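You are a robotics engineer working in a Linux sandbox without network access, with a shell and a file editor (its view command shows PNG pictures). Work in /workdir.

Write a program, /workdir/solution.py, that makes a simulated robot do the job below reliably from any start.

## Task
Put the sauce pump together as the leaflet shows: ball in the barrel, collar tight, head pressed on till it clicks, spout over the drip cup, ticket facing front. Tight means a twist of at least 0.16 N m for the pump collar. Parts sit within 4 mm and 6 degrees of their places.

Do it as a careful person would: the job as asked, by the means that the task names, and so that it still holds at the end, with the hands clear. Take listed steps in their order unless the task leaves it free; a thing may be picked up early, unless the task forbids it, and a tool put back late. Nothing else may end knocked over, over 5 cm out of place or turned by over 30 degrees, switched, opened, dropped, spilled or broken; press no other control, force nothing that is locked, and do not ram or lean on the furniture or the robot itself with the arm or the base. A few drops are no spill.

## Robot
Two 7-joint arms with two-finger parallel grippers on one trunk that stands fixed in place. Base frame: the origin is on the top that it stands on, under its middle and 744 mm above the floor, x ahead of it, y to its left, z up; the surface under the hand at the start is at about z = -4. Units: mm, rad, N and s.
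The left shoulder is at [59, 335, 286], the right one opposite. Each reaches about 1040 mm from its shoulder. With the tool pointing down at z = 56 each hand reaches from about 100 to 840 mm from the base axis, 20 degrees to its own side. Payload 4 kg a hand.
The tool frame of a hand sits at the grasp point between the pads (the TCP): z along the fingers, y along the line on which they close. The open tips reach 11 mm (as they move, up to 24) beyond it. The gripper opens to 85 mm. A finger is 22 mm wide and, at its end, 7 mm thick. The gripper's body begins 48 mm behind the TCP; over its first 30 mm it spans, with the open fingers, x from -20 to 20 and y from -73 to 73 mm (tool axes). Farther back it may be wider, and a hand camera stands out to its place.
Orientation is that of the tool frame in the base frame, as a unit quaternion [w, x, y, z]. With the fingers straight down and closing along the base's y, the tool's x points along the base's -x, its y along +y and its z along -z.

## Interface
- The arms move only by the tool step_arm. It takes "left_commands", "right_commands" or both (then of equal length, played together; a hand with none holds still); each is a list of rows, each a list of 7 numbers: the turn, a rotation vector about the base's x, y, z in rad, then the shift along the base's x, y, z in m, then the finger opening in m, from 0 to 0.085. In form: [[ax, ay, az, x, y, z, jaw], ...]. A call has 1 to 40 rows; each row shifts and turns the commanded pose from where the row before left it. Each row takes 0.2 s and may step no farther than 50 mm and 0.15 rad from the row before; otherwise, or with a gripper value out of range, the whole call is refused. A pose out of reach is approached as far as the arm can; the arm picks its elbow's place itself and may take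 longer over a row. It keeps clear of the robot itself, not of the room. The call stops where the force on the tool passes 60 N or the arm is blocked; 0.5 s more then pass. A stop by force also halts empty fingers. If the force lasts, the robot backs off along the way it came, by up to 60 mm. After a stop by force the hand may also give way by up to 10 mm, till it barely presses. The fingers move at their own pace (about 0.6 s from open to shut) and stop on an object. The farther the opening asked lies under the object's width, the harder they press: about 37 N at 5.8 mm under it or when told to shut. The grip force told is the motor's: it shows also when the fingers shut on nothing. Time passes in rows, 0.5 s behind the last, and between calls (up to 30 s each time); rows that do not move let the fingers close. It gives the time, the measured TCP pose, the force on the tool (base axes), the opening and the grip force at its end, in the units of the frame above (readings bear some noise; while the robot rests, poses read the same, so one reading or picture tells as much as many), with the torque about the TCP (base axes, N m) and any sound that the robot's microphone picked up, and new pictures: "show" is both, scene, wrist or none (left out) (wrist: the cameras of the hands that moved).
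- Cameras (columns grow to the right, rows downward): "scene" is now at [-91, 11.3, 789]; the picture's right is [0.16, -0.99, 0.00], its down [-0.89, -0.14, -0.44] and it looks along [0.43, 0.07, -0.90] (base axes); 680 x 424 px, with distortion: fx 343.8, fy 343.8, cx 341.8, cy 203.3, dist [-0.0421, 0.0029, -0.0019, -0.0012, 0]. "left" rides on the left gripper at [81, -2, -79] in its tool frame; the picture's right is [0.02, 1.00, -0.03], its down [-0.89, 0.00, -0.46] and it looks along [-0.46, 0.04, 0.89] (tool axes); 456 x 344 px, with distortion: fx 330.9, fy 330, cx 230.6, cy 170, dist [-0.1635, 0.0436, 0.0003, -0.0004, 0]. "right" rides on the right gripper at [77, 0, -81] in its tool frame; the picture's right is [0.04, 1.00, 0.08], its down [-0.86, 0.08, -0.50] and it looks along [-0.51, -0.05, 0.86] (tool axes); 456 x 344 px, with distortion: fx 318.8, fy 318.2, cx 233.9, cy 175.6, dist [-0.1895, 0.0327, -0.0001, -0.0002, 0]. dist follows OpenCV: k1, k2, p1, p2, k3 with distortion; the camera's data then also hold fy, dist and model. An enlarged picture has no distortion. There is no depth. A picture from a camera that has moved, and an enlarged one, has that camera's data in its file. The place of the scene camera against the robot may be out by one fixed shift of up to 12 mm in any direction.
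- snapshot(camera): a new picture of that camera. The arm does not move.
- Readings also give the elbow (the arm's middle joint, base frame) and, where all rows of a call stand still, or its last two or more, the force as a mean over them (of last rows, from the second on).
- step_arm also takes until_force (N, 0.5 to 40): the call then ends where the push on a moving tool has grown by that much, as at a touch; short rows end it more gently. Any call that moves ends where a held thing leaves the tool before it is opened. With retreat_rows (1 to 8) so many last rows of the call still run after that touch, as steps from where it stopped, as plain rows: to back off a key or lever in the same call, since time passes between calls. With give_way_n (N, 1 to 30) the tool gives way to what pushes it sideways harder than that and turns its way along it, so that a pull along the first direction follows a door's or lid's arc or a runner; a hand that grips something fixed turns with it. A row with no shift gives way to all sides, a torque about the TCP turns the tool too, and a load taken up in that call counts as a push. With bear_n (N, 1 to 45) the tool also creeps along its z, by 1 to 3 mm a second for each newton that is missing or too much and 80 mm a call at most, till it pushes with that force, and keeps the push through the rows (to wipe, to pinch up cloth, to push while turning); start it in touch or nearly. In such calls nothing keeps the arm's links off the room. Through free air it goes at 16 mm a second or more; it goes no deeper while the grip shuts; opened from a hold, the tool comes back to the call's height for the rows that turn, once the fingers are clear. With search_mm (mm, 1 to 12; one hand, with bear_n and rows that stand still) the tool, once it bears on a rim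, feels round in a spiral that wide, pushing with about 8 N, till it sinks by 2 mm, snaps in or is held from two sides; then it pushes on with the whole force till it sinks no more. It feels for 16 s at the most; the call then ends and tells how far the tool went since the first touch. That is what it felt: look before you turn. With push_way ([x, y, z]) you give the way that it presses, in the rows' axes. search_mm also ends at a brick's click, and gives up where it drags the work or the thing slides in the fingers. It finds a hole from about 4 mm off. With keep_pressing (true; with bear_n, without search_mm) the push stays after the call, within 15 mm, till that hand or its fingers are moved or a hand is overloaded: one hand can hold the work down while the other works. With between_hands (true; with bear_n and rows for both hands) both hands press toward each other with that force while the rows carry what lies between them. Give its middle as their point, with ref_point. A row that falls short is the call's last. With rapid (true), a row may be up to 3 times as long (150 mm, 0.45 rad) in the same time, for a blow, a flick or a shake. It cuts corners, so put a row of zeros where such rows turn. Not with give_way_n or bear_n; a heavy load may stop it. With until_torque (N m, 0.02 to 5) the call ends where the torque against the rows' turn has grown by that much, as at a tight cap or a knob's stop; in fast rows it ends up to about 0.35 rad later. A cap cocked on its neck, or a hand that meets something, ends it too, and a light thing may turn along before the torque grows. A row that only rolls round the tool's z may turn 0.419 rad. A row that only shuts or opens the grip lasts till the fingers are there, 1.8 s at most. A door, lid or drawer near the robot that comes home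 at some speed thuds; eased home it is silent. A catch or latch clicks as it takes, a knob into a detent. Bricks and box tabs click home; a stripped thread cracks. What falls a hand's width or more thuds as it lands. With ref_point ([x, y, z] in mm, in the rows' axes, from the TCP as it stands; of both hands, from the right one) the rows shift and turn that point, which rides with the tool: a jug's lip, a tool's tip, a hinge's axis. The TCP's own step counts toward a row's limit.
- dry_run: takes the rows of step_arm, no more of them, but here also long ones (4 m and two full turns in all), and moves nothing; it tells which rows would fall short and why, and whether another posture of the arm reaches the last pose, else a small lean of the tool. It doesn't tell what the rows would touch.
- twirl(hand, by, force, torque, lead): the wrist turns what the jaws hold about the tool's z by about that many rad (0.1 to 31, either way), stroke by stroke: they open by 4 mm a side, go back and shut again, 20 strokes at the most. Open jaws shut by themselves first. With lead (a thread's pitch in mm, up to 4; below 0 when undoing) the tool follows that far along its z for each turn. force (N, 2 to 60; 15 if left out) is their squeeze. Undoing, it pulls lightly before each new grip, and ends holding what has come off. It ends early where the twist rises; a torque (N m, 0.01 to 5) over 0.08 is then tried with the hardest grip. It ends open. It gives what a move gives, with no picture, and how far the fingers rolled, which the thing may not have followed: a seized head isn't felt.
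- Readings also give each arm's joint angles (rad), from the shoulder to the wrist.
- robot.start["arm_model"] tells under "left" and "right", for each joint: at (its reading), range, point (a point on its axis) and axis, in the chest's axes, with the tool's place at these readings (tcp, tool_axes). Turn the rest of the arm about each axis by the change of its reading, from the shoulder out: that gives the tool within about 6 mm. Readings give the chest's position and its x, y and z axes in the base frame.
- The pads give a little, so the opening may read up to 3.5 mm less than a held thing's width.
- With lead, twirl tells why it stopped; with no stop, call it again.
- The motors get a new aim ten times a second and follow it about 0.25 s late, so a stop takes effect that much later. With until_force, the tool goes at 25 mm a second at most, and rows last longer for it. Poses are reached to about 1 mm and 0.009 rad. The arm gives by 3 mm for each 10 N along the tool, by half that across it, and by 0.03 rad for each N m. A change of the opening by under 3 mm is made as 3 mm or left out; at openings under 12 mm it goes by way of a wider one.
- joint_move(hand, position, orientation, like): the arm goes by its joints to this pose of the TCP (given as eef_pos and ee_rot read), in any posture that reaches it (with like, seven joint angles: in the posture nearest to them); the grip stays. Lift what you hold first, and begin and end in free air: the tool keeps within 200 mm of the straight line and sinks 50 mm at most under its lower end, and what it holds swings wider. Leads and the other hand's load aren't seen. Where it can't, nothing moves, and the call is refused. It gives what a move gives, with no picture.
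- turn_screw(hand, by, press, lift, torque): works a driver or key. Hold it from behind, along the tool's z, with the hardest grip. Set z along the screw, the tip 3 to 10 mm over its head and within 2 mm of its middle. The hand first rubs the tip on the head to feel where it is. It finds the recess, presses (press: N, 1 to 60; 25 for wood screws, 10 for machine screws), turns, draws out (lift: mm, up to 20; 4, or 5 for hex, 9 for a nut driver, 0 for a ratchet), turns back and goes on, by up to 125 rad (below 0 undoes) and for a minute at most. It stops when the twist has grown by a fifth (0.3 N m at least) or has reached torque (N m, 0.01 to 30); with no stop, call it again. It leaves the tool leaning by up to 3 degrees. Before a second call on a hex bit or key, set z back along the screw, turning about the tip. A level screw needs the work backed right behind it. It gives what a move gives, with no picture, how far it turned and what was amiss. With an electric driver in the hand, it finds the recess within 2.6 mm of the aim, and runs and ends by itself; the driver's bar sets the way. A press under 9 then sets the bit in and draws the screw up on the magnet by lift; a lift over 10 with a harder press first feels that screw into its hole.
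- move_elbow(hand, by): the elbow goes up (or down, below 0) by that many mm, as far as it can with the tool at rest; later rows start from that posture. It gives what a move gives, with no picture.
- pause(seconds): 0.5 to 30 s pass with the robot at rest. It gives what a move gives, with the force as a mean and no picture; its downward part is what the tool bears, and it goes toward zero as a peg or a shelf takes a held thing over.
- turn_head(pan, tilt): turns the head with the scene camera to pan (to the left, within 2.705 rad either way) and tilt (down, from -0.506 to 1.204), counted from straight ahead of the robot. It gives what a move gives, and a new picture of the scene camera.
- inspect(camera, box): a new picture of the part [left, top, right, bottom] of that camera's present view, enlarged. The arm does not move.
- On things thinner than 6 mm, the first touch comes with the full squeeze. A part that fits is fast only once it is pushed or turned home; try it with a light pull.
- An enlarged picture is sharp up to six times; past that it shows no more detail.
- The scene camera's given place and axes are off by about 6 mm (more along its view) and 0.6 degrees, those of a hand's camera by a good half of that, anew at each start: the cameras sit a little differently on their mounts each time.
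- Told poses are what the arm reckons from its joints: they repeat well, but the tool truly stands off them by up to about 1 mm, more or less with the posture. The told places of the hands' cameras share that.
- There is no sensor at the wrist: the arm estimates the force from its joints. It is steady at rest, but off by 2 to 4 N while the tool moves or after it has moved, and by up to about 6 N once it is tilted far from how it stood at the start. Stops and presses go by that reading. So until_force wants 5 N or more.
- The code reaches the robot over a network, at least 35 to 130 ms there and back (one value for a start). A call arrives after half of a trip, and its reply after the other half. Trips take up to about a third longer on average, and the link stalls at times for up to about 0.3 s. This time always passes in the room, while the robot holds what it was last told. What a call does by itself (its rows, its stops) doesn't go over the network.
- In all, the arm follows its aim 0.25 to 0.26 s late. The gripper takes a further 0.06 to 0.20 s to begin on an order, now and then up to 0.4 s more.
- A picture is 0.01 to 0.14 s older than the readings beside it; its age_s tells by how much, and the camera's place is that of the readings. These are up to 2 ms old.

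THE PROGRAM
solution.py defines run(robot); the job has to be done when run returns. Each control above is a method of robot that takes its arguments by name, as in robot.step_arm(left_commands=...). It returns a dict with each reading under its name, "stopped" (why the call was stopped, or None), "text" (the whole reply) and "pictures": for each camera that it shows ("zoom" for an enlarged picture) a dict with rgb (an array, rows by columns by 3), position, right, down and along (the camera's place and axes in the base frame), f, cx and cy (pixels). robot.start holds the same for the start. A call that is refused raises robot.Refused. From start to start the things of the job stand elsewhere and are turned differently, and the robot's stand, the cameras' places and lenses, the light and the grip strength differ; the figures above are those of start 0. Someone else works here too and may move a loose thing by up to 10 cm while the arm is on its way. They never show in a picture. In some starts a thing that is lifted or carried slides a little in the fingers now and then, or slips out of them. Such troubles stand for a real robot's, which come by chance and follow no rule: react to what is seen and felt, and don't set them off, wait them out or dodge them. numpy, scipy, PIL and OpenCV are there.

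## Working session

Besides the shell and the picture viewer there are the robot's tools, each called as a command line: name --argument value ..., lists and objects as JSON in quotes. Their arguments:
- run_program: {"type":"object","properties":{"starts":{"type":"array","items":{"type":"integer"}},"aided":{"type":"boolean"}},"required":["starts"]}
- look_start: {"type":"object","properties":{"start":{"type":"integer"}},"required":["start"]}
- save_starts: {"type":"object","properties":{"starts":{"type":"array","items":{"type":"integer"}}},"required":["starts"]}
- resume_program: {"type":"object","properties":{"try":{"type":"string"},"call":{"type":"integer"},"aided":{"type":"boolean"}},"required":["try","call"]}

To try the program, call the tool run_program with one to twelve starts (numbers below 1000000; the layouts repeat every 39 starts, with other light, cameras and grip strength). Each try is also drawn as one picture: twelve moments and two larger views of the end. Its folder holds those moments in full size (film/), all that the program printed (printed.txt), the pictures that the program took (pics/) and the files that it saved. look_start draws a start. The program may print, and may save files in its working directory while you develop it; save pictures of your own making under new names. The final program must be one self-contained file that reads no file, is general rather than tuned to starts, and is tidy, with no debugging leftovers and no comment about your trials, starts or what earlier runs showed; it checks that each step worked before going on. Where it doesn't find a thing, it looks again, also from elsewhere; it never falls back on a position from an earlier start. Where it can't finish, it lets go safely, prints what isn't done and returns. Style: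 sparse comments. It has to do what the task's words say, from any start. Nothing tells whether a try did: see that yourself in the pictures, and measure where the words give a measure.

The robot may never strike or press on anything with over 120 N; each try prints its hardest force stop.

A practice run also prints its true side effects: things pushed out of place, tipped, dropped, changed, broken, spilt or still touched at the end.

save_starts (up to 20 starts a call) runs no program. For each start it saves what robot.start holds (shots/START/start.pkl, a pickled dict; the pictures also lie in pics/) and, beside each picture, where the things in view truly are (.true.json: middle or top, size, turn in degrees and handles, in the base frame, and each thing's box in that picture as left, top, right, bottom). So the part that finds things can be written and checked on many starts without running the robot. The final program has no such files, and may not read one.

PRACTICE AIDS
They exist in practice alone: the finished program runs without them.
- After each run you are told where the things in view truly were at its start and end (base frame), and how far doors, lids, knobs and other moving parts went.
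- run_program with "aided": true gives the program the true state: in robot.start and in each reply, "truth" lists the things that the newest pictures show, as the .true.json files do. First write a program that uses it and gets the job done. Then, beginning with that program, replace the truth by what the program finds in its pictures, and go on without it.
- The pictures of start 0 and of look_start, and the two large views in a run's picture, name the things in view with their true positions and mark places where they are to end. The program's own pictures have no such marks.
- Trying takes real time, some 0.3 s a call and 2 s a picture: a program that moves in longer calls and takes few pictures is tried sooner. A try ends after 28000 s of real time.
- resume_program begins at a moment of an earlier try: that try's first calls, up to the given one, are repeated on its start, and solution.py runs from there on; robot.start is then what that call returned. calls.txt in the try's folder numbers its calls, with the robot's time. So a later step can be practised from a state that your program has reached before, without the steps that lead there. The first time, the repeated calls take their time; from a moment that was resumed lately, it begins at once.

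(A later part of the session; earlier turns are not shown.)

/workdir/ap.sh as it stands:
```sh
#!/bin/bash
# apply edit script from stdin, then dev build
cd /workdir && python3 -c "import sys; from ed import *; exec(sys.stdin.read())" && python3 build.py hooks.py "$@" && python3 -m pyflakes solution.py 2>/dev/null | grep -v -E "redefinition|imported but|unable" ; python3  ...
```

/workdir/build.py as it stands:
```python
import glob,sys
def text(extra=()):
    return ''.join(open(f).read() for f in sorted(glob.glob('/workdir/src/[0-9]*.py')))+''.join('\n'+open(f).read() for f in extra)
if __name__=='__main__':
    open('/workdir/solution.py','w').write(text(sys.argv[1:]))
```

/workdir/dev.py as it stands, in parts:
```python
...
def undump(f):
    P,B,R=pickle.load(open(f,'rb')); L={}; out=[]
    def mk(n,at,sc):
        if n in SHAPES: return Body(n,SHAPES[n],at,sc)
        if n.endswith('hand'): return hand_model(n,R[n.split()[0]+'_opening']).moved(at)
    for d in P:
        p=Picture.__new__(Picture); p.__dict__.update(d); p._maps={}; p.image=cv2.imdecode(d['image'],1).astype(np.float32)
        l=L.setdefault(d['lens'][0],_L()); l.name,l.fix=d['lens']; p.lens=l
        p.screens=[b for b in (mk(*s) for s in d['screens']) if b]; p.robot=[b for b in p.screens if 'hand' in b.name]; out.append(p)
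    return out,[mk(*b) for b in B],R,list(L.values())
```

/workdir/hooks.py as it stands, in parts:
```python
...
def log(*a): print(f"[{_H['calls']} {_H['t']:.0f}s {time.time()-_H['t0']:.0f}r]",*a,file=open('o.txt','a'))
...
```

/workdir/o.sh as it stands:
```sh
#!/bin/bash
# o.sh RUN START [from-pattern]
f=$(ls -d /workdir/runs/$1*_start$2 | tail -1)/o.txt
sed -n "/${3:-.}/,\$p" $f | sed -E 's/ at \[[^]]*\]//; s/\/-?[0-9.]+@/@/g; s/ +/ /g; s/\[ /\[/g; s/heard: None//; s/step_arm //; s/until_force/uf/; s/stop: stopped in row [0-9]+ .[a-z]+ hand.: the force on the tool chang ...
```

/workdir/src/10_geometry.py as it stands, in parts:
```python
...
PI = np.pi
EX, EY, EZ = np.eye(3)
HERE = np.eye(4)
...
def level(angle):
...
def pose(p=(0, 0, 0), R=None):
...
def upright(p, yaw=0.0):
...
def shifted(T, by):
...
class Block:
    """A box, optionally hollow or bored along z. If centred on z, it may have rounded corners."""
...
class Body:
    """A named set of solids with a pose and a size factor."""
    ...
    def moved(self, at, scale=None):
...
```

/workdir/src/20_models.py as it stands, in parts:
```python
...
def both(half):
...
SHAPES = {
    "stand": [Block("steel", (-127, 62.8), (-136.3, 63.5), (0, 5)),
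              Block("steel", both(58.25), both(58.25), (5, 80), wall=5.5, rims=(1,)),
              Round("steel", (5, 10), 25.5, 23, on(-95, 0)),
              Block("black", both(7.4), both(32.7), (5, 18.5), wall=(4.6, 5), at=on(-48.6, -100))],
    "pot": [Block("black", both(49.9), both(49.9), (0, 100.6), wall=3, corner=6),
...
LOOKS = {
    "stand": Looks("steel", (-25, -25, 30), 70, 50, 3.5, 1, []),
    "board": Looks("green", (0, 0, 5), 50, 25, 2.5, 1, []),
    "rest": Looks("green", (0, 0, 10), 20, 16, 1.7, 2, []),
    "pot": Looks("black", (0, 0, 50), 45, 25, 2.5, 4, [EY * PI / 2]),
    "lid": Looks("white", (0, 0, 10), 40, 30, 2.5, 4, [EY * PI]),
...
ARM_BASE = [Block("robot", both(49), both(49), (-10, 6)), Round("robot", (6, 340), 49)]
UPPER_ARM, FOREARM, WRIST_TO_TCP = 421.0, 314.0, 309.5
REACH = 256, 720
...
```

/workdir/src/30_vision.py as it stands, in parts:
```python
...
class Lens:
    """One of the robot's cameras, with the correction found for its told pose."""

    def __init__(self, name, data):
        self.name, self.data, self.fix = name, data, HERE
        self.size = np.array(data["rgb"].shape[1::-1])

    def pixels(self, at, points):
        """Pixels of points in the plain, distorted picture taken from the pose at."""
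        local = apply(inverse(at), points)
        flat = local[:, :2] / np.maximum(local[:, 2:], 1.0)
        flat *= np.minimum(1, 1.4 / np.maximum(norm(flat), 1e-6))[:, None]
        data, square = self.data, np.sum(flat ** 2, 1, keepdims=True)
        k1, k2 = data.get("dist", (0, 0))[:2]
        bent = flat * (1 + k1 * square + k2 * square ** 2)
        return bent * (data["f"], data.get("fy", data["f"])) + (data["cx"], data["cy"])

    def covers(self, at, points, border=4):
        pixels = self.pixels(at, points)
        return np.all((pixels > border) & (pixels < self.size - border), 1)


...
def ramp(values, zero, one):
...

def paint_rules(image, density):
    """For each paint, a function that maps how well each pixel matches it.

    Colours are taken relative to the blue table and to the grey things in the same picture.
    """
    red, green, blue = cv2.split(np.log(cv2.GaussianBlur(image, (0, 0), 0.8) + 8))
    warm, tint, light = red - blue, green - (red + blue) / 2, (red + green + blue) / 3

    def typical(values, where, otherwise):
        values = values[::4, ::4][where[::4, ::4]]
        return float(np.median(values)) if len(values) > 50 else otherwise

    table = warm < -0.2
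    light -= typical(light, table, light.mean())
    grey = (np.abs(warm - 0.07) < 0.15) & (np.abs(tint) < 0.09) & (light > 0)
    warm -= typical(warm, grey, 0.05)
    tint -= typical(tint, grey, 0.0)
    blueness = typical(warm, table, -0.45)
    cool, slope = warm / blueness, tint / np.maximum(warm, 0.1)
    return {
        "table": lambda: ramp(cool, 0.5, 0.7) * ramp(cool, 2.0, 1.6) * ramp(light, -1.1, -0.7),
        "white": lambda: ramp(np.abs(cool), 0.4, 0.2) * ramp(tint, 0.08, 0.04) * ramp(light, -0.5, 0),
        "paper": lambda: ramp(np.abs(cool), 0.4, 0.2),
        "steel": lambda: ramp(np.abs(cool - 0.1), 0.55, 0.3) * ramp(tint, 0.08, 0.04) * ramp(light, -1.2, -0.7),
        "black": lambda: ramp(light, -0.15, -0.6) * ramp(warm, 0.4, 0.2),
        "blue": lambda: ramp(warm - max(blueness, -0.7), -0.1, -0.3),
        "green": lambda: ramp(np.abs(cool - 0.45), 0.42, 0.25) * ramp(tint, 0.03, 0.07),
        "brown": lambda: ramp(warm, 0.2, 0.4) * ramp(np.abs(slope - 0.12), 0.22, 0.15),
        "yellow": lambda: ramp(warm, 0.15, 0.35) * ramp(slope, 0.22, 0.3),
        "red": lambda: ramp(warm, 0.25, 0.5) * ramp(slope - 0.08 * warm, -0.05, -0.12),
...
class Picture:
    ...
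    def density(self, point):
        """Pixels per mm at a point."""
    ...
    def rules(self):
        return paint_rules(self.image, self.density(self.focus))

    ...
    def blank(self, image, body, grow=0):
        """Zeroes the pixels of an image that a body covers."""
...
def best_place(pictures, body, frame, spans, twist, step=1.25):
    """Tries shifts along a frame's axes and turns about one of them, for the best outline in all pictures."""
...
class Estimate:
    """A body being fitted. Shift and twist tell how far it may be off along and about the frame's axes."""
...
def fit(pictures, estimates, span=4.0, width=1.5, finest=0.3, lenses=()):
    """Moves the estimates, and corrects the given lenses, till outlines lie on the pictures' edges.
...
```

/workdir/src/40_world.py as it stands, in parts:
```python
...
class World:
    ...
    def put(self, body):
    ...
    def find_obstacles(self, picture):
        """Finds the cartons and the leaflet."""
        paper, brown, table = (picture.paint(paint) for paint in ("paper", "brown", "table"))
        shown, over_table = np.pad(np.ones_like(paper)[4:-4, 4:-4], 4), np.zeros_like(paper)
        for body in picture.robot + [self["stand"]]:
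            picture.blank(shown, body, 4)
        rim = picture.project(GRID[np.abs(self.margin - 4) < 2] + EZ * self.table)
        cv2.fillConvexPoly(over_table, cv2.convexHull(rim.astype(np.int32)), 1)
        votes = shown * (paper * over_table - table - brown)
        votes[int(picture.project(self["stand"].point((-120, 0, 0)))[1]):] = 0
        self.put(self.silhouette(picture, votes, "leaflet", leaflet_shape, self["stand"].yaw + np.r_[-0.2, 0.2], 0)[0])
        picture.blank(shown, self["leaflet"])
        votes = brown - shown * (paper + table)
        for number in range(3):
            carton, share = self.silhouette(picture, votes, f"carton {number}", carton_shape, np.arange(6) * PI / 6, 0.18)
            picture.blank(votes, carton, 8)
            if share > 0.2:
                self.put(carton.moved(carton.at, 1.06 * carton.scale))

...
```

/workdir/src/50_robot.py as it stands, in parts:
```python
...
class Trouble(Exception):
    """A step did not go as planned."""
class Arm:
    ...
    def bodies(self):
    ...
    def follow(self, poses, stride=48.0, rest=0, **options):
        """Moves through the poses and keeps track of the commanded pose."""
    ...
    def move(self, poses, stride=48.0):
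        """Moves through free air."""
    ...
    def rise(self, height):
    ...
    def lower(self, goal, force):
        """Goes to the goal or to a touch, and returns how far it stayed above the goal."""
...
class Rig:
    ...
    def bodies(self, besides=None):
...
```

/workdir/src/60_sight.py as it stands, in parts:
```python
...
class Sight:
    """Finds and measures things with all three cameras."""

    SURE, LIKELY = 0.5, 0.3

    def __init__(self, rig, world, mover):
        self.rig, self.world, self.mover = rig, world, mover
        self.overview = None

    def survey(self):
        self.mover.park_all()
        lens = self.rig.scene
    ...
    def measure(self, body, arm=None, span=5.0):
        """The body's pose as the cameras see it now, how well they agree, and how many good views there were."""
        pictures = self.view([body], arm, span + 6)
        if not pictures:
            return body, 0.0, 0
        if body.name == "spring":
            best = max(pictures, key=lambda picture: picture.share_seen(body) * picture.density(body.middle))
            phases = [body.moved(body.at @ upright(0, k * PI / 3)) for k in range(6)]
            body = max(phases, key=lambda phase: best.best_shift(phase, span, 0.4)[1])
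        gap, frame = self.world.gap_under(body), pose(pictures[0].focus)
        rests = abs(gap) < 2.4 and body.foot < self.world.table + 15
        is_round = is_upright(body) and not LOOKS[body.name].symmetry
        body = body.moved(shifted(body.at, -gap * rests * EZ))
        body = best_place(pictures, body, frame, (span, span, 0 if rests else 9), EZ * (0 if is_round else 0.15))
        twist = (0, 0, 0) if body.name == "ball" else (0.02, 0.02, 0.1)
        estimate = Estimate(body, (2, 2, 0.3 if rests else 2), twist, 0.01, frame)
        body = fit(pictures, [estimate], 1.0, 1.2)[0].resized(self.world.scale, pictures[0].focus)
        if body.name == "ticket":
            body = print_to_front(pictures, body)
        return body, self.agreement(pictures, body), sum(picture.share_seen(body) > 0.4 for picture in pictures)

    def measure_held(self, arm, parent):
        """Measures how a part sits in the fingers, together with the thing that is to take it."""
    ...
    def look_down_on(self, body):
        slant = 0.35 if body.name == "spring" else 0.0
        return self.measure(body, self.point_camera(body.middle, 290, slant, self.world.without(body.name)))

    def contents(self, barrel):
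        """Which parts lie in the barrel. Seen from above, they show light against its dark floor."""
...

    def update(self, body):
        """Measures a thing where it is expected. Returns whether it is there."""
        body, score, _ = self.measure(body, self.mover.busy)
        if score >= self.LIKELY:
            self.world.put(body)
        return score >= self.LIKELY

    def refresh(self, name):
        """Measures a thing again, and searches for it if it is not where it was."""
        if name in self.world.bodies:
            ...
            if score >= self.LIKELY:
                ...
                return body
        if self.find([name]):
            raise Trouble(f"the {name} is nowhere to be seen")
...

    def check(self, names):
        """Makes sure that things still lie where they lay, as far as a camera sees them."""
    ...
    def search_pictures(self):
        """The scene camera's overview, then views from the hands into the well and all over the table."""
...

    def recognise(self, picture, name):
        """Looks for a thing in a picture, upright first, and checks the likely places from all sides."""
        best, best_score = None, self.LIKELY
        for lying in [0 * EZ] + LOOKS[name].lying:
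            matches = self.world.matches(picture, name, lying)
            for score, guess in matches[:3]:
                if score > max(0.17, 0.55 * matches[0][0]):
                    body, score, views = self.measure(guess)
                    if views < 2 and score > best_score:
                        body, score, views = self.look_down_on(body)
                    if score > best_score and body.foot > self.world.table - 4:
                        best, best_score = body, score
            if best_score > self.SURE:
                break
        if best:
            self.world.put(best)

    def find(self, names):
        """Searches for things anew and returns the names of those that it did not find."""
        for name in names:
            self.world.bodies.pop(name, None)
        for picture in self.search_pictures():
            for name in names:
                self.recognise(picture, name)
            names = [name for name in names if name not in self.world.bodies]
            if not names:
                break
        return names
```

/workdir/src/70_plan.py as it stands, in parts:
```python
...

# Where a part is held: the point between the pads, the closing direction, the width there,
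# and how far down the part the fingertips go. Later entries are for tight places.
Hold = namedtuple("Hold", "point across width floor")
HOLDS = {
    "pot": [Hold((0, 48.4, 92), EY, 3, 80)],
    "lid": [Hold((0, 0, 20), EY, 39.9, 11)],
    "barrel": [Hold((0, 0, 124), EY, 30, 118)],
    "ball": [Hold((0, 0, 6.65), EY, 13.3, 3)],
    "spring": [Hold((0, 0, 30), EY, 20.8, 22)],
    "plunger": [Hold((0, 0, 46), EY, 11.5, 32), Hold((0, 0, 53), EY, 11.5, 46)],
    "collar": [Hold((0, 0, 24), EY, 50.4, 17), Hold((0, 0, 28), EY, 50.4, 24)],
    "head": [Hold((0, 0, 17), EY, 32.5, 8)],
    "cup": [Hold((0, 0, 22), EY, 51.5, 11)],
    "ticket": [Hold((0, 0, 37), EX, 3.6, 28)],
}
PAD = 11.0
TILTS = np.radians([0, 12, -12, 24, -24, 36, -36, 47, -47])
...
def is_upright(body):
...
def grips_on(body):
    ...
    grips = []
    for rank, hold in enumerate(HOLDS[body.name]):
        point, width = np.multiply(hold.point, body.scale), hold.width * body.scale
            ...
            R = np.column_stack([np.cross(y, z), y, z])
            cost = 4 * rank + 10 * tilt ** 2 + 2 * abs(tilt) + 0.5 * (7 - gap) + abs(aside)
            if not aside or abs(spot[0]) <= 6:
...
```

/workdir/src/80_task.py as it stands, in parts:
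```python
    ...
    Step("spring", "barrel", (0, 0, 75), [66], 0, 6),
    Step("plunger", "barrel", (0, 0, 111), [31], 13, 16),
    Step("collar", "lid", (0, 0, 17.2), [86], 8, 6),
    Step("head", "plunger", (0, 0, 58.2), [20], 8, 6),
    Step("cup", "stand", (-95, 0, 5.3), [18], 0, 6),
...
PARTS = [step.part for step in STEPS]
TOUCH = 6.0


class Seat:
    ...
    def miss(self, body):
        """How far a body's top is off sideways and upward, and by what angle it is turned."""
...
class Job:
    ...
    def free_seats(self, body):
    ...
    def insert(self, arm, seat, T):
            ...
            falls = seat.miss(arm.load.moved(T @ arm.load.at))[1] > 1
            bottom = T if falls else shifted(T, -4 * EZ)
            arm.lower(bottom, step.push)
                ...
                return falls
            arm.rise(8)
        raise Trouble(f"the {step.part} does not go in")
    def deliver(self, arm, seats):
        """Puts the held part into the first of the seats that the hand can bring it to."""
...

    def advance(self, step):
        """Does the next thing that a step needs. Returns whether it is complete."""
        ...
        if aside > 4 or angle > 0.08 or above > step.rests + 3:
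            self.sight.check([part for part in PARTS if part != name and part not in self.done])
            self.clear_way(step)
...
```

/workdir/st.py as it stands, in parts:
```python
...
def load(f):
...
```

```bash
cd /workdir && ./ap.sh <<'EOF'
sub('30','ramp(np.abs(cool), 0.4, 0.2) * ramp(tint, 0.08, 0.04) * ramp(light, -0.5, 0)','ramp(np.abs(cool), 0.5, 0.25) * ramp(tint, 0.08, 0.04) * ramp(light, -0.6, -0.15)')
sub('30','''    """One of the robot's cameras, with the correction found for its told pose."""''','''    """One of the robot's cameras, with the correction found for its told pose and its colour casts so far."""''')
sub('30','self.name, self.data, self.fix = name, data, HERE','self.name, self.data, self.fix, self.casts = name, data, HERE, []')
sub('30','def paint_rules(image, density):','def paint_rules(image, density, casts):')
sub('30','''    warm -= typical(warm, grey, 0.05)
    tint -= typical(tint, grey, 0.0)
''','''    casts.append((typical(warm, grey, 0.05), typical(tint, grey, 0.0)))
    usual, leeway = np.median(casts, 0), np.array([0.04, 0.01])
    cast = np.clip(casts[-1], usual - leeway, usual + leeway)
    warm -= cast[0]
    tint -= cast[1]
''')
sub('30','paint_rules(self.image, self.density(self.focus))','paint_rules(self.image, self.density(self.focus), self.lens.casts)')
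sub('40','''        picture.blank(shown, self["leaflet"])
''','''        self.put(Body("leaflet foot", LEAFLET_FOOT, self["leaflet"].at, self["leaflet"].scale))
        picture.blank(shown, self["leaflet"])
''')
sub('20','''UPPER_ARM, FOREARM''','''LEAFLET_FOOT = [Block("paper", (-52, 100), both(205), (0, 25))]
UPPER_ARM, FOREARM''')
cut('60','''        is_round = is_upright''','''        body = fit(pictures, [estimate]''','''        body = body.moved(shifted(body.at, -gap * rests * EZ))
        spin = 0.0 if is_upright(body) and not LOOKS[body.name].symmetry else 0.15
        sway, twist = spin * EZ, (0, 0, 0) if body.name == "ball" else (0.02, 0.02, 0.1)
        if body.name == "ticket" and is_upright(body):
            frame, sway, twist = upright(body.origin, body.yaw), 0.2 * EY, (0.02, 0.06, 0.05)
        body = best_place(pictures, body, frame, (span, span, 0 if rests else 9), sway)
        estimate = Estimate(body, (2, 2, 0.3 if rests else 2), twist, 0.01, frame)
''')
sub('60','''        slant = 0.35 if body.name == "spring" else 0.0
''','''        slant = 0.3 if body.name == "spring" else 0.0
''')
cut('60','''        if self.find([name]):''','''    def check(''','''        return self.search(name)

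    def search(self, name):
        self.find([name])
        if name not in self.world.bodies:
            raise Trouble(f"the {name} is nowhere to be seen")
        return self.world[name]

''')
cut('60','''    def recognise(''',None,'''    def recognise(self, picture, name):
        """Looks for a thing in a picture, upright first, and checks the likely places from all sides."""
        best = 0.0, None
        for lying in [0 * EZ] + LOOKS[name].lying:
            matches = self.world.matches(picture, name, lying)
            for score, guess in matches[:3]:
                if score > max(0.17, 0.55 * matches[0][0]):
                    body, score, views = self.measure(guess)
                    if score > max(best[0], self.LIKELY) and (views < 2 or score < self.SURE):
                        with suppress(Trouble):
                            body, score, views = self.look_down_on(body)
                    if views and score > best[0] and body.foot > self.world.table - 4:
                        best = score, body
            if best[0] > self.SURE:
                break
        return best

    def find(self, names):
        """Searches for things anew, till it is sure of each or has looked everywhere."""
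        doubtful = {name: (self.LIKELY + 0.05, None) for name in names}
        for name in names:
            self.world.bodies.pop(name, None)
        for picture in self.search_pictures():
            for name in list(doubtful):
                score, body = self.recognise(picture, name)
                if score > self.SURE:
                    self.world.put(body)
                    del doubtful[name]
                elif score > doubtful[name][0]:
                    doubtful[name] = score, body
            if not doubtful:
                break
        for _, body in doubtful.values():
            if body:
                self.world.put(body)


''')
sub('60','SURE, LIKELY = 0.5, 0.3','SURE, LIKELY = 0.47, 0.3')
cut('70','# Where a part is held','PAD = 11.0','''# Where a part is held: the point between the pads, the closing direction, the width there,
# how far down the part the fingertips go, and a cost for holds that are meant for tight places.
Hold = namedtuple("Hold", "point across width floor cost", defaults=[0.0])
HOLDS = {
    "pot": [Hold((0, 48.4, 92), EY, 3, 80)],
    "lid": [Hold((0, 0, 20), level(k * PI / 8), 39.9, 11, 0.1 * k) for k in range(4)],
    "barrel": [Hold((0, 0, 124), EY, 30, 118)],
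    "ball": [Hold((0, 0, 6.65), EY, 13.3, 3)],
    "spring": [Hold((0, 0, 30), EY, 20.8, 22)],
    "plunger": [Hold((0, 0, 46), EY, 11.5, 32), Hold((0, 0, 53), EY, 11.5, 46, 4)],
    "collar": [Hold((0, 0, 24), EY, 50.4, 17), Hold((0, 0, 28), EY, 50.4, 24, 4)],
    "head": [Hold((0, 0, 17), EY, 32.5, 8)],
    "cup": [Hold((0, 0, 22), EY, 51.5, 11)],
    "ticket": [Hold((0, 0, 37), EX, 3.6, 28)],
}
''')
sub('70','for rank, hold in enumerate(HOLDS[body.name]):','for hold in HOLDS[body.name]:')
sub('70','4 * rank + 10','hold.cost + 10')
sub('80','[31], 13, 16)','[31], 13, 20)')
sub('80','(0, 0, 58.2), [20], 8, 6)','(0, 0, 57.2), [21], 1, 36)')
cut('80','''            bottom = T if falls''','''            arm.rise(8)''','''            bottom = T if falls else shifted(T, -EZ * (2 + GIVE * step.push))
            arm.lower(bottom, step.push)
            if attempt and (arm.at - T)[2, 3] > step.rests + 2:
                arm.follow([], rest=2, bear_n=min(step.push + 4 * attempt, 45), search_mm=3, push_way=[0, 0, -1])
                arm.lower(shifted(arm.aim, EZ * (bottom - arm.aim)[2, 3]), step.push)
            gap = (arm.at - T)[2, 3]
            if step.push > TOUCH:
                arm.move([arm.at], stride=15)
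                self.sight.measure_held(arm, None)
                gap = seat.miss(arm.held)[1]
            if gap <= step.rests + 2:
                return falls
''')
sub('80','''TOUCH = 6.0
''','''HIDDEN = "ball", "spring"
TOUCH = 6.0
GIVE = 0.3  # mm that the arm yields for each N
''')
cut('80','''    def advance(''','''            self.sight.check(''','''    def locate(self, step):
        """Where a part is. One that was put in its seat or lost on the way is looked for there first."""
        name, seat = step.part, self.seat(step)
        body, seated = self.world.bodies.get(name), Body(name, SHAPES[name], seat.at, self.world.scale)
        if body and seat.miss(body)[0] > 15:
            return body
        if name in HIDDEN:
            if name in self.sight.contents(self.world["barrel"]):
                self.world.put(seated)
                return seated
        elif body:
            return self.sight.refresh(name)
        elif name in self.homes and self.sight.update(seated, Sight.SURE):
            return self.world[name]
        return self.sight.search(name)

    def advance(self, step):
        """Does the next thing that a step needs. Returns whether it is complete."""
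        name = step.part
        for arm in self.rig.arms:
            if arm.load:
                self.deliver(arm, [self.seat(step)] * (arm.load.name == name) + self.free_seats(arm.load))
        body = self.locate(step)
        aside, above, angle = self.seat(step).miss(body)
        log('miss',name,round(aside,1),round(above,1),round(np.degrees(angle),1))
        if aside > 3.5 or angle > 0.075 or above > step.rests + 3:
''')
sub('60','''    def update(self, body):''','''    def update(self, body, least=LIKELY):''')
sub('60','''        body, score, _ = self.measure(body, self.mover.busy)
        if score >= self.LIKELY:
            self.world.put(body)
        return score >= self.LIKELY''','''        body, score, _ = self.measure(body, self.mover.busy)
        if score >= least:
            self.world.put(body)
        return score >= least''')
sub('dev.py',"l.name,l.fix=d['lens'];","l.name,l.fix=d['lens']; l.casts=[];")
EOF
```

```text
(no output)
```

run_program --starts '[2,3,4,5,6,7]' --aided true

```text
start 2: the program ran to its end; ended at 563 s after 443 calls; force stops 0; side effects: none; picture: runs/028_start2/film.png
truly, at the start (base frame, mm): square sauce pot middle [347.0, 99.0, 40.0], turned -106.0 degrees; sauce pot lid middle [131.0, 195.0, 5.0], turned 149.0 degrees; pump barrel middle [427.0, -222.0, 59.0], turned -99.0 degrees; pump spring middle [115.0, -72.0, 8.0], turned 66.0 degrees; pump plunger middle [411.0, -380.0, 24.0], turned -164.0 degrees; drip cup middle [176.0, -322.0, 4.0], turned 105.0 degrees; oyster sauce ticket middle [368.0, 256.0, 18.0], turned 142.0 degrees; pump collar middle [91.0, -220.0, 6.0], turned -105.0 degrees; pump head middle [269.0, -406.0, 4.0], turned -83.0 degrees; leaflet middle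 [575.0, -99.0, 124.0], turned -95.0 degrees; tasting cups carton middle [549.0, -517.0, 98.0], turned -76.0 degrees; draining board middle [355.0, -243.0, 13.0], turned -124.0 degrees
truly, at the end (base frame, mm): square sauce pot middle [313.0, -20.0, 46.0], turned -93.0 degrees; sauce pot lid middle [314.0, -20.0, 103.0], turned 176.0 degrees; pump barrel middle [313.0, -20.0, 69.0], turned -105.0 degrees; pump plunger middle [312.0, -20.0, 146.0], turned 179.0 degrees; drip cup middle [222.0, -18.0, 9.0], turned -77.0 degrees; oyster sauce ticket middle [264.0, -116.0, 20.0], turned -90.0 degrees; pump collar middle [314.0, -20.0, 120.0], turned -142.0 degrees; pump head middle [271.0, -12.0, 180.0], turned -102.0 degrees; child shirts carton middle [494.0, 789.0, 98.0], turned -93.0 degrees; tasting cups carton middle [549.0, -517.0, 98.0], turned -76.0 degrees

start 3: the program ran to its end; ended at 227 s after 255 calls; force stops 0; side effects: none; picture: runs/028_start3/film.png
truly, at the start (base frame, mm): square sauce pot middle [406.0, 344.0, 49.0], turned 117.0 degrees; sauce pot lid middle [218.0, 387.0, 14.0], turned -13.0 degrees; pump barrel middle [325.0, -117.0, 68.0], turned -163.0 degrees; pump spring middle [93.0, 121.0, 16.0], turned -62.0 degrees; pump plunger middle [239.0, -13.0, 32.0], turned 165.0 degrees; drip cup middle [145.0, -30.0, 12.0], turned 118.0 degrees; oyster sauce ticket middle [335.0, 524.0, 27.0], turned 113.0 degrees; pump collar middle [92.0, -126.0, 15.0], turned -119.0 degrees; pump head middle [82.0, -233.0, 13.0], turned -77.0 degrees; leaflet middle [502.0, 40.0, 123.0], turned -91.0 degrees; draining board middle [278.0, -121.0, 21.0], turned -100.0 degrees; tasting cups carton middle [569.0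, 585.0, 107.0], turned -128.0 degrees; tasting cups carton middle [538.0, -338.0, 107.0], turned -102.0 degrees; ticket rest middle [335.0, 524.0, 7.0], turned -67.0 degrees
truly, at the end (base frame, mm): square sauce pot middle [291.0, 167.0, 55.0], turned 87.0 degrees; sauce pot lid middle [274.0, -325.0, 14.0], turned -1.0 degrees; pump barrel middle [418.0, -199.0, 15.0], turned -149.0 degrees; valve ball middle [227.0, -144.0, 14.0], turned -57.0 degrees; pump spring middle [93.0, 121.0, 16.0], turned -62.0 degrees; pump plunger middle [239.0, -13.0, 32.0], turned 165.0 degrees; drip cup middle [145.0, -30.0, 12.0], turned 118.0 degrees; oyster sauce ticket middle [335.0, 524.0, 27.0], turned 113.0 degrees; pump collar middle [92.0, -126.0, 15.0], turned -119.0 degrees; pump head middle [82.0, -233.0, 13.0], turned -77.0 degrees; ticket rest middle [335.0, 524.0, 7.0], turned -67.0 degrees; tasting cups carton middle [569.0, 585.0, 107.0], turned -128.0 degrees
Trouble with the lid: there is no clear way for the right hand.
Trouble with the lid: the lid is not seen in the fingers.
Trouble with the lid: the lid is not seen in the fingers.
Trouble with the lid: the lid is not seen in the fingers.
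Trouble with the lid: the lid is not seen in the fingers.
Trouble with the lid: the lid is not seen in the fingers.
Stopped because the lid could not be put in its place. Not done: lid, barrel, ball, spring, plunger, collar, head, cup, ticket.

start 4: the program ran to its end; ended at 739 s after 570 calls; force stops 1, the hardest at 73 N; side effects: none; picture: runs/028_start4/film.png
truly, at the start (base frame, mm): square sauce pot middle [377.0, 3.0, 45.0], turned 30.0 degrees; sauce pot lid middle [99.0, -113.0, 10.0], turned -93.0 degrees; pump barrel middle [405.0, -392.0, 64.0], turned -157.0 degrees; valve ball middle [344.0, -379.0, 8.0], turned 178.0 degrees; pump spring middle [490.0, -194.0, 13.0], turned 150.0 degrees; pump plunger middle [291.0, -535.0, 29.0], turned -174.0 degrees; drip cup middle [236.0, -466.0, 9.0], turned -99.0 degrees; oyster sauce ticket middle [384.0, 211.0, 23.0], turned 80.0 degrees; pump collar middle [204.0, -321.0, 11.0], turned -103.0 degrees; pump head middle [422.0, -572.0, 9.0], turned -24.0 degrees; leaflet middle [627.0, -127.0, 139.0], turned -88.0 degrees; tasting cups carton middle [693.0, -583.0, 92.0], turned -94.0 degrees; draining board middle [389.0, -387.0, 18.0], turned -92.0 degrees; ticket rest middle [384.0, 211.0, 4.0], turned -100.0 degrees
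truly, at the end (base frame, mm): square sauce pot middle [382.0, -150.0, 50.0], turned 4.0 degrees; sauce pot lid middle [196.0, -118.0, 39.0], turned -9.0 degrees; pump barrel middle [200.0, -98.0, 49.0], turned 37.0 degrees; pump spring middle [196.0, -121.0, 35.0], turned 136.0 degrees; pump plunger middle [189.0, -164.0, 14.0], turned 98.0 degrees; drip cup middle [236.0, -466.0, 9.0], turned -99.0 degrees; oyster sauce ticket middle [384.0, 211.0, 23.0], turned 80.0 degrees; pump collar middle [193.0, -142.0, 25.0], turned 8.0 degrees; pump head middle [422.0, -572.0, 9.0], turned -24.0 degrees; child shirts carton middle [485.0, 673.0, 94.0], turned -87.0 degrees; folded red t-shirt middle [40.0, 794.0, 48.0], turned -86.0 degrees; folded red t-shirt middle [36.0, 795.0, 27.0], turned -85.0 degrees; folded red t-shirt middle [35.0, 790.0, 7.0], turned -87.0 degrees; draining board middle [389.0, -387.0, 18.0], turned -92.0 degrees
Trouble with the collar: there is no clear way for the left hand.
Trouble with the collar: the collar does not go in.
Trouble with the collar: the collar does not go in.
Trouble with the collar: the collar does not go in.
Trouble with the collar: the collar does not go in.
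Trouble with the collar: the collar does not go in.
Stopped because the collar could not be put in its place. Not done: collar, head, cup, ticket.

start 5: the program ran to its end; ended at 457 s after 396 calls; force stops 0; side effects: the hand isn't clear of pump head; picture: runs/028_start5/film.png
truly, at the start (base frame, mm): square sauce pot middle [415.0, 289.0, 47.0], turned -160.0 degrees; sauce pot lid middle [104.0, 170.0, 12.0], turned -126.0 degrees; pump barrel middle [460.0, -193.0, 67.0], turned 145.0 degrees; valve ball middle [380.0, -206.0, 10.0], turned 132.0 degrees; pump spring middle [485.0, -88.0, 15.0], turned -113.0 degrees; pump plunger middle [307.0, -70.0, 36.0], turned 146.0 degrees; drip cup middle [220.0, -20.0, 10.0], turned -86.0 degrees; oyster sauce ticket middle [357.0, 409.0, 25.0], turned 111.0 degrees; pump collar middle [104.0, -197.0, 13.0], turned -83.0 degrees; pump head middle [243.0, -384.0, 11.0], turned 62.0 degrees; draining board middle [399.0, -202.0, 19.0], turned -90.0 degrees; tasting cups carton middle [672.0, -385.0, 92.0], turned -89.0 degrees; leaflet middle [627.0, 24.0, 124.0], turned -93.0 degrees; ticket rest middle [357.0, 409.0, 5.0], turned -69.0 degrees
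truly, at the end (base frame, mm): square sauce pot middle [374.0, 54.0, 53.0], turned 178.0 degrees; sauce pot lid middle [374.0, 54.0, 112.0], turned -92.0 degrees; pump barrel middle [374.0, 54.0, 77.0], turned 139.0 degrees; pump spring middle [375.0, 54.0, 105.0], turned -111.0 degrees; pump plunger middle [374.0, 54.0, 155.0], turned 143.0 degrees; drip cup middle [281.0, 56.0, 16.0], turned -42.0 degrees; oyster sauce ticket middle [357.0, 409.0, 25.0], turned 111.0 degrees; pump collar middle [374.0, 54.0, 130.0], turned -173.0 degrees; pump head middle [334.0, 55.0, 192.0], turned -91.0 degrees; draining board middle [399.0, -202.0, 19.0], turned -90.0 degrees; leaflet middle [627.0, 24.0, 124.0], turned -93.0 degrees; ticket rest middle [357.0, 409.0, 5.0], turned -69.0 degrees
Trouble with the ticket: there is no clear way for the right hand.
Trouble with the ticket: there is no clear way for the right hand.
Trouble with the ticket: there is no clear way for the right hand.
Trouble with the ticket: there is no clear way for the right hand.
Trouble with the ticket: there is no clear way for the right hand.
Trouble with the ticket: there is no clear way for the right hand.
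Stopped because the ticket could not be put in its place. Not done: ticket.

start 6: the program ran to its end; ended at 260 s after 258 calls; force stops 0; side effects: none; picture: runs/028_start6/film.png
truly, at the start (base frame, mm): square sauce pot middle [669.0, 129.0, 44.0], turned -102.0 degrees; sauce pot lid middle [389.0, 341.0, 7.0], turned 119.0 degrees; pump barrel middle [289.0, -74.0, 64.0], turned 73.0 degrees; valve ball middle [191.0, -40.0, 5.0], turned -84.0 degrees; pump spring middle [374.0, 200.0, 16.0], turned -114.0 degrees; pump plunger middle [340.0, -112.0, 27.0], turned -41.0 degrees; drip cup middle [113.0, -117.0, 6.0], turned -117.0 degrees; oyster sauce ticket middle [670.0, 355.0, 21.0], turned 88.0 degrees; pump collar middle [143.0, 40.0, 8.0], turned -94.0 degrees; pump head middle [218.0, -224.0, 6.0], turned -167.0 degrees; leaflet middle [517.0, -143.0, 128.0], turned -123.0 degrees; ticket rest middle [670.0, 355.0, 0.0], turned -92.0 degrees; draining board middle [250.0, -57.0, 15.0], turned -137.0 degrees; tasting cups carton middle [291.0, -434.0, 95.0], turned -119.0 degrees; tasting cups carton middle [858.0, 279.0, 95.0], turned -154.0 degrees
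truly, at the end (base frame, mm): square sauce pot middle [399.0, 113.0, 50.0], turned -130.0 degrees; sauce pot lid middle [400.0, 113.0, 110.0], turned 140.0 degrees; pump barrel middle [400.0, 114.0, 75.0], turned 62.0 degrees; valve ball middle [191.0, -40.0, 5.0], turned -84.0 degrees; pump spring middle [374.0, 200.0, 16.0], turned -114.0 degrees; pump plunger middle [340.0, -112.0, 27.0], turned -41.0 degrees; drip cup middle [113.0, -117.0, 6.0], turned -117.0 degrees; oyster sauce ticket middle [670.0, 355.0, 21.0], turned 88.0 degrees; pump collar middle [143.0, 40.0, 8.0], turned -94.0 degrees; pump head middle [218.0, -224.0, 6.0], turned -167.0 degrees; tasting cups carton middle [291.0, -434.0, 95.0], turned -119.0 degrees
Trouble with the ball: there is no way to grip the ball.
Trouble with the ball: there is no way to grip the ball.
Trouble with the ball: there is no way to grip the ball.
Trouble with the ball: there is no way to grip the ball.
Trouble with the ball: there is no way to grip the ball.
Trouble with the ball: there is no way to grip the ball.
Stopped because the ball could not be put in its place. Not done: ball, spring, plunger, collar, head, cup, ticket.

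start 7: the program ran to its end; ended at 930 s after 836 calls; force stops 0; side effects: none; picture: runs/028_start7/film.png
truly, at the start (base frame, mm): square sauce pot middle [370.0, 361.0, 44.0], turned 159.0 degrees; pump barrel middle [400.0, -43.0, 64.0], turned 22.0 degrees; valve ball middle [305.0, -82.0, 5.0], turned 134.0 degrees; pump spring middle [424.0, -230.0, 10.0], turned 60.0 degrees; pump plunger middle [270.0, 120.0, 33.0], turned -41.0 degrees; drip cup middle [183.0, -154.0, 5.0], turned -87.0 degrees; oyster sauce ticket middle [338.0, 517.0, 21.0], turned 63.0 degrees; pump collar middle [126.0, 7.0, 8.0], turned -102.0 degrees; pump head middle [234.0, -227.0, 6.0], turned -89.0 degrees; leaflet middle [598.0, 109.0, 127.0], turned -95.0 degrees; draining board middle [357.0, -75.0, 15.0], turned -94.0 degrees; tasting cups carton middle [607.0, -302.0, 89.0], turned -105.0 degrees; ticket rest middle [338.0, 517.0, 0.0], turned -117.0 degrees
truly, at the end (base frame, mm): square sauce pot middle [344.0, 187.0, 50.0], turned 176.0 degrees; sauce pot lid middle [352.0, 186.0, 115.0], turned 177.0 degrees; pump plunger middle [346.0, 186.0, 161.0], turned -11.0 degrees; drip cup middle [183.0, -154.0, 5.0], turned -87.0 degrees; oyster sauce ticket middle [338.0, 517.0, 21.0], turned 63.0 degrees; pump collar middle [350.0, 186.0, 134.0], turned 13.0 degrees; pump head middle [297.0, 183.0, 191.0], turned -87.0 degrees; ticket rest middle [338.0, 517.0, 0.0], turned -117.0 degrees
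Trouble with the head: the head is nowhere to be seen.
Trouble with the head: the head is nowhere to be seen.
Stopped because the head could not be put in its place. Not done: head, cup, ticket.
```

```bash
cd /workdir && W=140 ./o.sh 028 2 "STEP head" | grep -v ink | head -34; echo; W=140 ./o.sh 028 5 "STEP head" | head -24
```

```text
[340 402s 553r] STEP head
[340 402s 553r] miss head 382.3 -176.9 7.6
[342 402s 555r] plan head 0.0r right cost 2.4 grip 0.9 tilt 12 roll 0.3
[352 423s 572r] m42 head 0.82 s0.84@0.9 l0.72@1.0 r0.87@1.0 tilt 0.7 err [0.7 5.3 1.1]
[354 427s 575r] right {'uf': 8.0} pos [311.9, -399.7, 24.8] F [-1.3, 1.8, 1.0] open 45.1 stop: 
[361 435s 588r] m43 head 0.74 s0.76@0.9 l0.70@0.7 r0.74@1.0 tilt 0.3 err [0.8 -0.1 0. ]
[365 438s 595r] m44 head 0.74 s0.75@1.0 l0.71@0.7 r0.74@1.0 tilt 0.0 err [-0.3 -0.7 -0.5]
[367 442s 605r] right {'uf': 36} pos [318.4, -18.2, 200.6] F [-3.2, -2.0, 26.9] open 31.4 stop: heard: snap
[371 443s 611r] m45 head 0.73 s0.72@1.0 l0.73@0.7 r0.74@0.9 tilt 3.2 err [0.1 -0.9 -2.6]
[377 449s 620r] m46 head 0.73 s0.84@1.0 l0.66@1.0 r0.68@1.0 tilt 3.2 err [1.3 -0.7 -1.5]
[377 449s 621r] miss head 1.8 0.7 3.2
[377 449s 621r] STEP cup
[377 449s 621r] miss cup 307.5 -4.4 0.2
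[378 449s 631r] plan cup 9.4r left cost 13.3 grip 2.6 tilt 24 roll 1.7
[389 479s 656r] m47 cup 0.74 s0.59@0.5 l0.73@1.0 r0.80@0.8 tilt 0.1 err [-0.2 0.3 0.3]
[391 483s 659r] left {'uf': 8.0} pos [178.7, -320.4, 26.5] F [-0.1, -3.3, 2.5] open 63.4 stop: 
[397 494s 676r] m48 cup 0.49 l0.48@1.0 r0.54@0.6 tilt 0.3 err [-0.6 -0.6 0.6]
[399 497s 683r] left {'uf': 6} pos [218.9, -20.0, 32.9] F [-2.5, -3.3, -1.2] open 48.6 TOUCH 
[403 500s 688r] m49 cup 0.48 l0.52@0.9 r0.40@0.8 tilt 0.3 err [0.3 -0.5 0.2]
[403 500s 688r] miss cup 0.8 -0.0 0.3
[403 500s 688r] STEP ticket
[403 500s 688r] miss ticket 386.0 -4.4 127.4
[403 500s 688r] plan ticket 0.1r right cost 6.0 grip 0.0 tilt 7 roll 1.4
[414 524s 712r] m50 ticket 0.88 s0.75@0.4 l0.76@0.7 r0.92@1.0 tilt 0.4 err [0.4 -0.3 1. ]
[414 524s 712r] plan ticket 0.1r right cost 5.2 grip 0.0 tilt 0 roll 1.4
[419 527s 715r] m51 ticket 0.88 s0.75@0.5 l0.75@0.7 r0.94@1.0 tilt 0.3 err [0.6 -0.3 1. ]
[421 531s 718r] right {'uf': 8.0} pos [368.0, 255.7, 48.3] F [-0.7, 0.9, 1.8] open 17.9 stop: 
[429 544s 740r] m52 ticket 0.67 s0.79@0.4 l0.00@0.0 r0.66@0.9 tilt 1.1 err [0.6 0.2 0.3]
[433 546s 745r] m53 ticket 0.68 s0.76@0.4 l0.00@0.0 r0.66@0.9 tilt 0.5 err [0.9 0.9 -0.3]
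[435 551s 750r] right {'uf': 6} pos [263.8, -117.0, 50.5] F [1.1, 0.3, 2.1] open 3.5 TOUCH 
[439 553s 753r] m54 ticket 0.90 s0.77@0.4 r0.92@0.9 tilt 0.5 err [0.9 0.6 -1.4]
[439 553s 753r] miss ticket 0.4 -1.2 1.2

[345 385s 571r] STEP head
[345 385s 571r] miss head 451.0 -181.4 153.4
[347 385s 573r] plan head 0.0r right cost 6.7 grip 2.6 tilt 24 roll -0.1
[357 402s 588r] m41 head 0.80 s0.87@0.7 l0.70@1.0 r0.86@0.7 tilt 1.3 err [-1.1 3.1 0.5]
[359 406s 591r] right {'uf': 8.0} pos [209.7, -367.1, 31.9] F [-1.8, -0.8, 0.0] open 46.4 stop: 
[365 418s 608r] m42 head 0.65 l0.71@0.7 r0.58@0.7 tilt 0.3 err [0.3 -1.2 0.9]
[367 421s 616r] right {'uf': 36} pos [371.6, 55.3, 213.8] F [-2.0, -4.8, 25.8] open 32.0 stop: heard: snap
[370 422s 620r] m43 head 0.60 l0.66@0.7 r0.53@0.7 tilt 0.6 err [0.3 -1.2 1.6]
[376 427s 629r] m44 head 0.78 s0.82@0.3 l0.74@1.0 r0.85@0.7 tilt 1.3 err [0.4 -0.8 1. ]
[376 427s 629r] miss head 0.7 -0.2 1.3
[376 427s 629r] STEP cup
[376 427s 629r] miss cup 97.2 -5.0 0.2
[377 427s 639r] plan cup 8.4r right cost 6.2 grip 5.2 tilt 36 roll 0.8
[382 441s 649r] m45 cup 0.58 l0.48@1.0 r0.64@1.0 tilt 0.4 err [-0.2 0.5 1.2]
[384 444s 652r] right {'uf': 8.0} pos [215.8, -15.8, 32.8] F [-0.9, -0.9, 2.7] open 64.7 stop: 
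[390 450s 661r] m46 cup 0.57 l0.61@0.6 r0.56@1.0 tilt 0.2 err [-0.8 0.4 1.7]
[392 454s 665r] right {'uf': 6} pos [275.5, 56.0, 39.0] F [0.0, -0.6, 2.5] open 51.1 TOUCH 
[396 456s 669r] m47 cup 0.43 l0.38@0.7 r0.45@0.9 tilt 0.2 err [-0.3 -0.2 0.4]
[396 456s 669r] miss cup 0.9 0.3 0.2
[396 456s 669r] STEP ticket
[396 456s 669r] miss ticket 453.2 -3.4 158.9
[396 456s 669r] plan ticket 0.0r left cost 2.0 grip 0.0 tilt 0 roll 1.7
[396 456s 669r] PRINT Trouble with the ticket: there is no clear way for the right hand.
[396 456s 669r] miss ticket 453.2 -3.4 158.9
```

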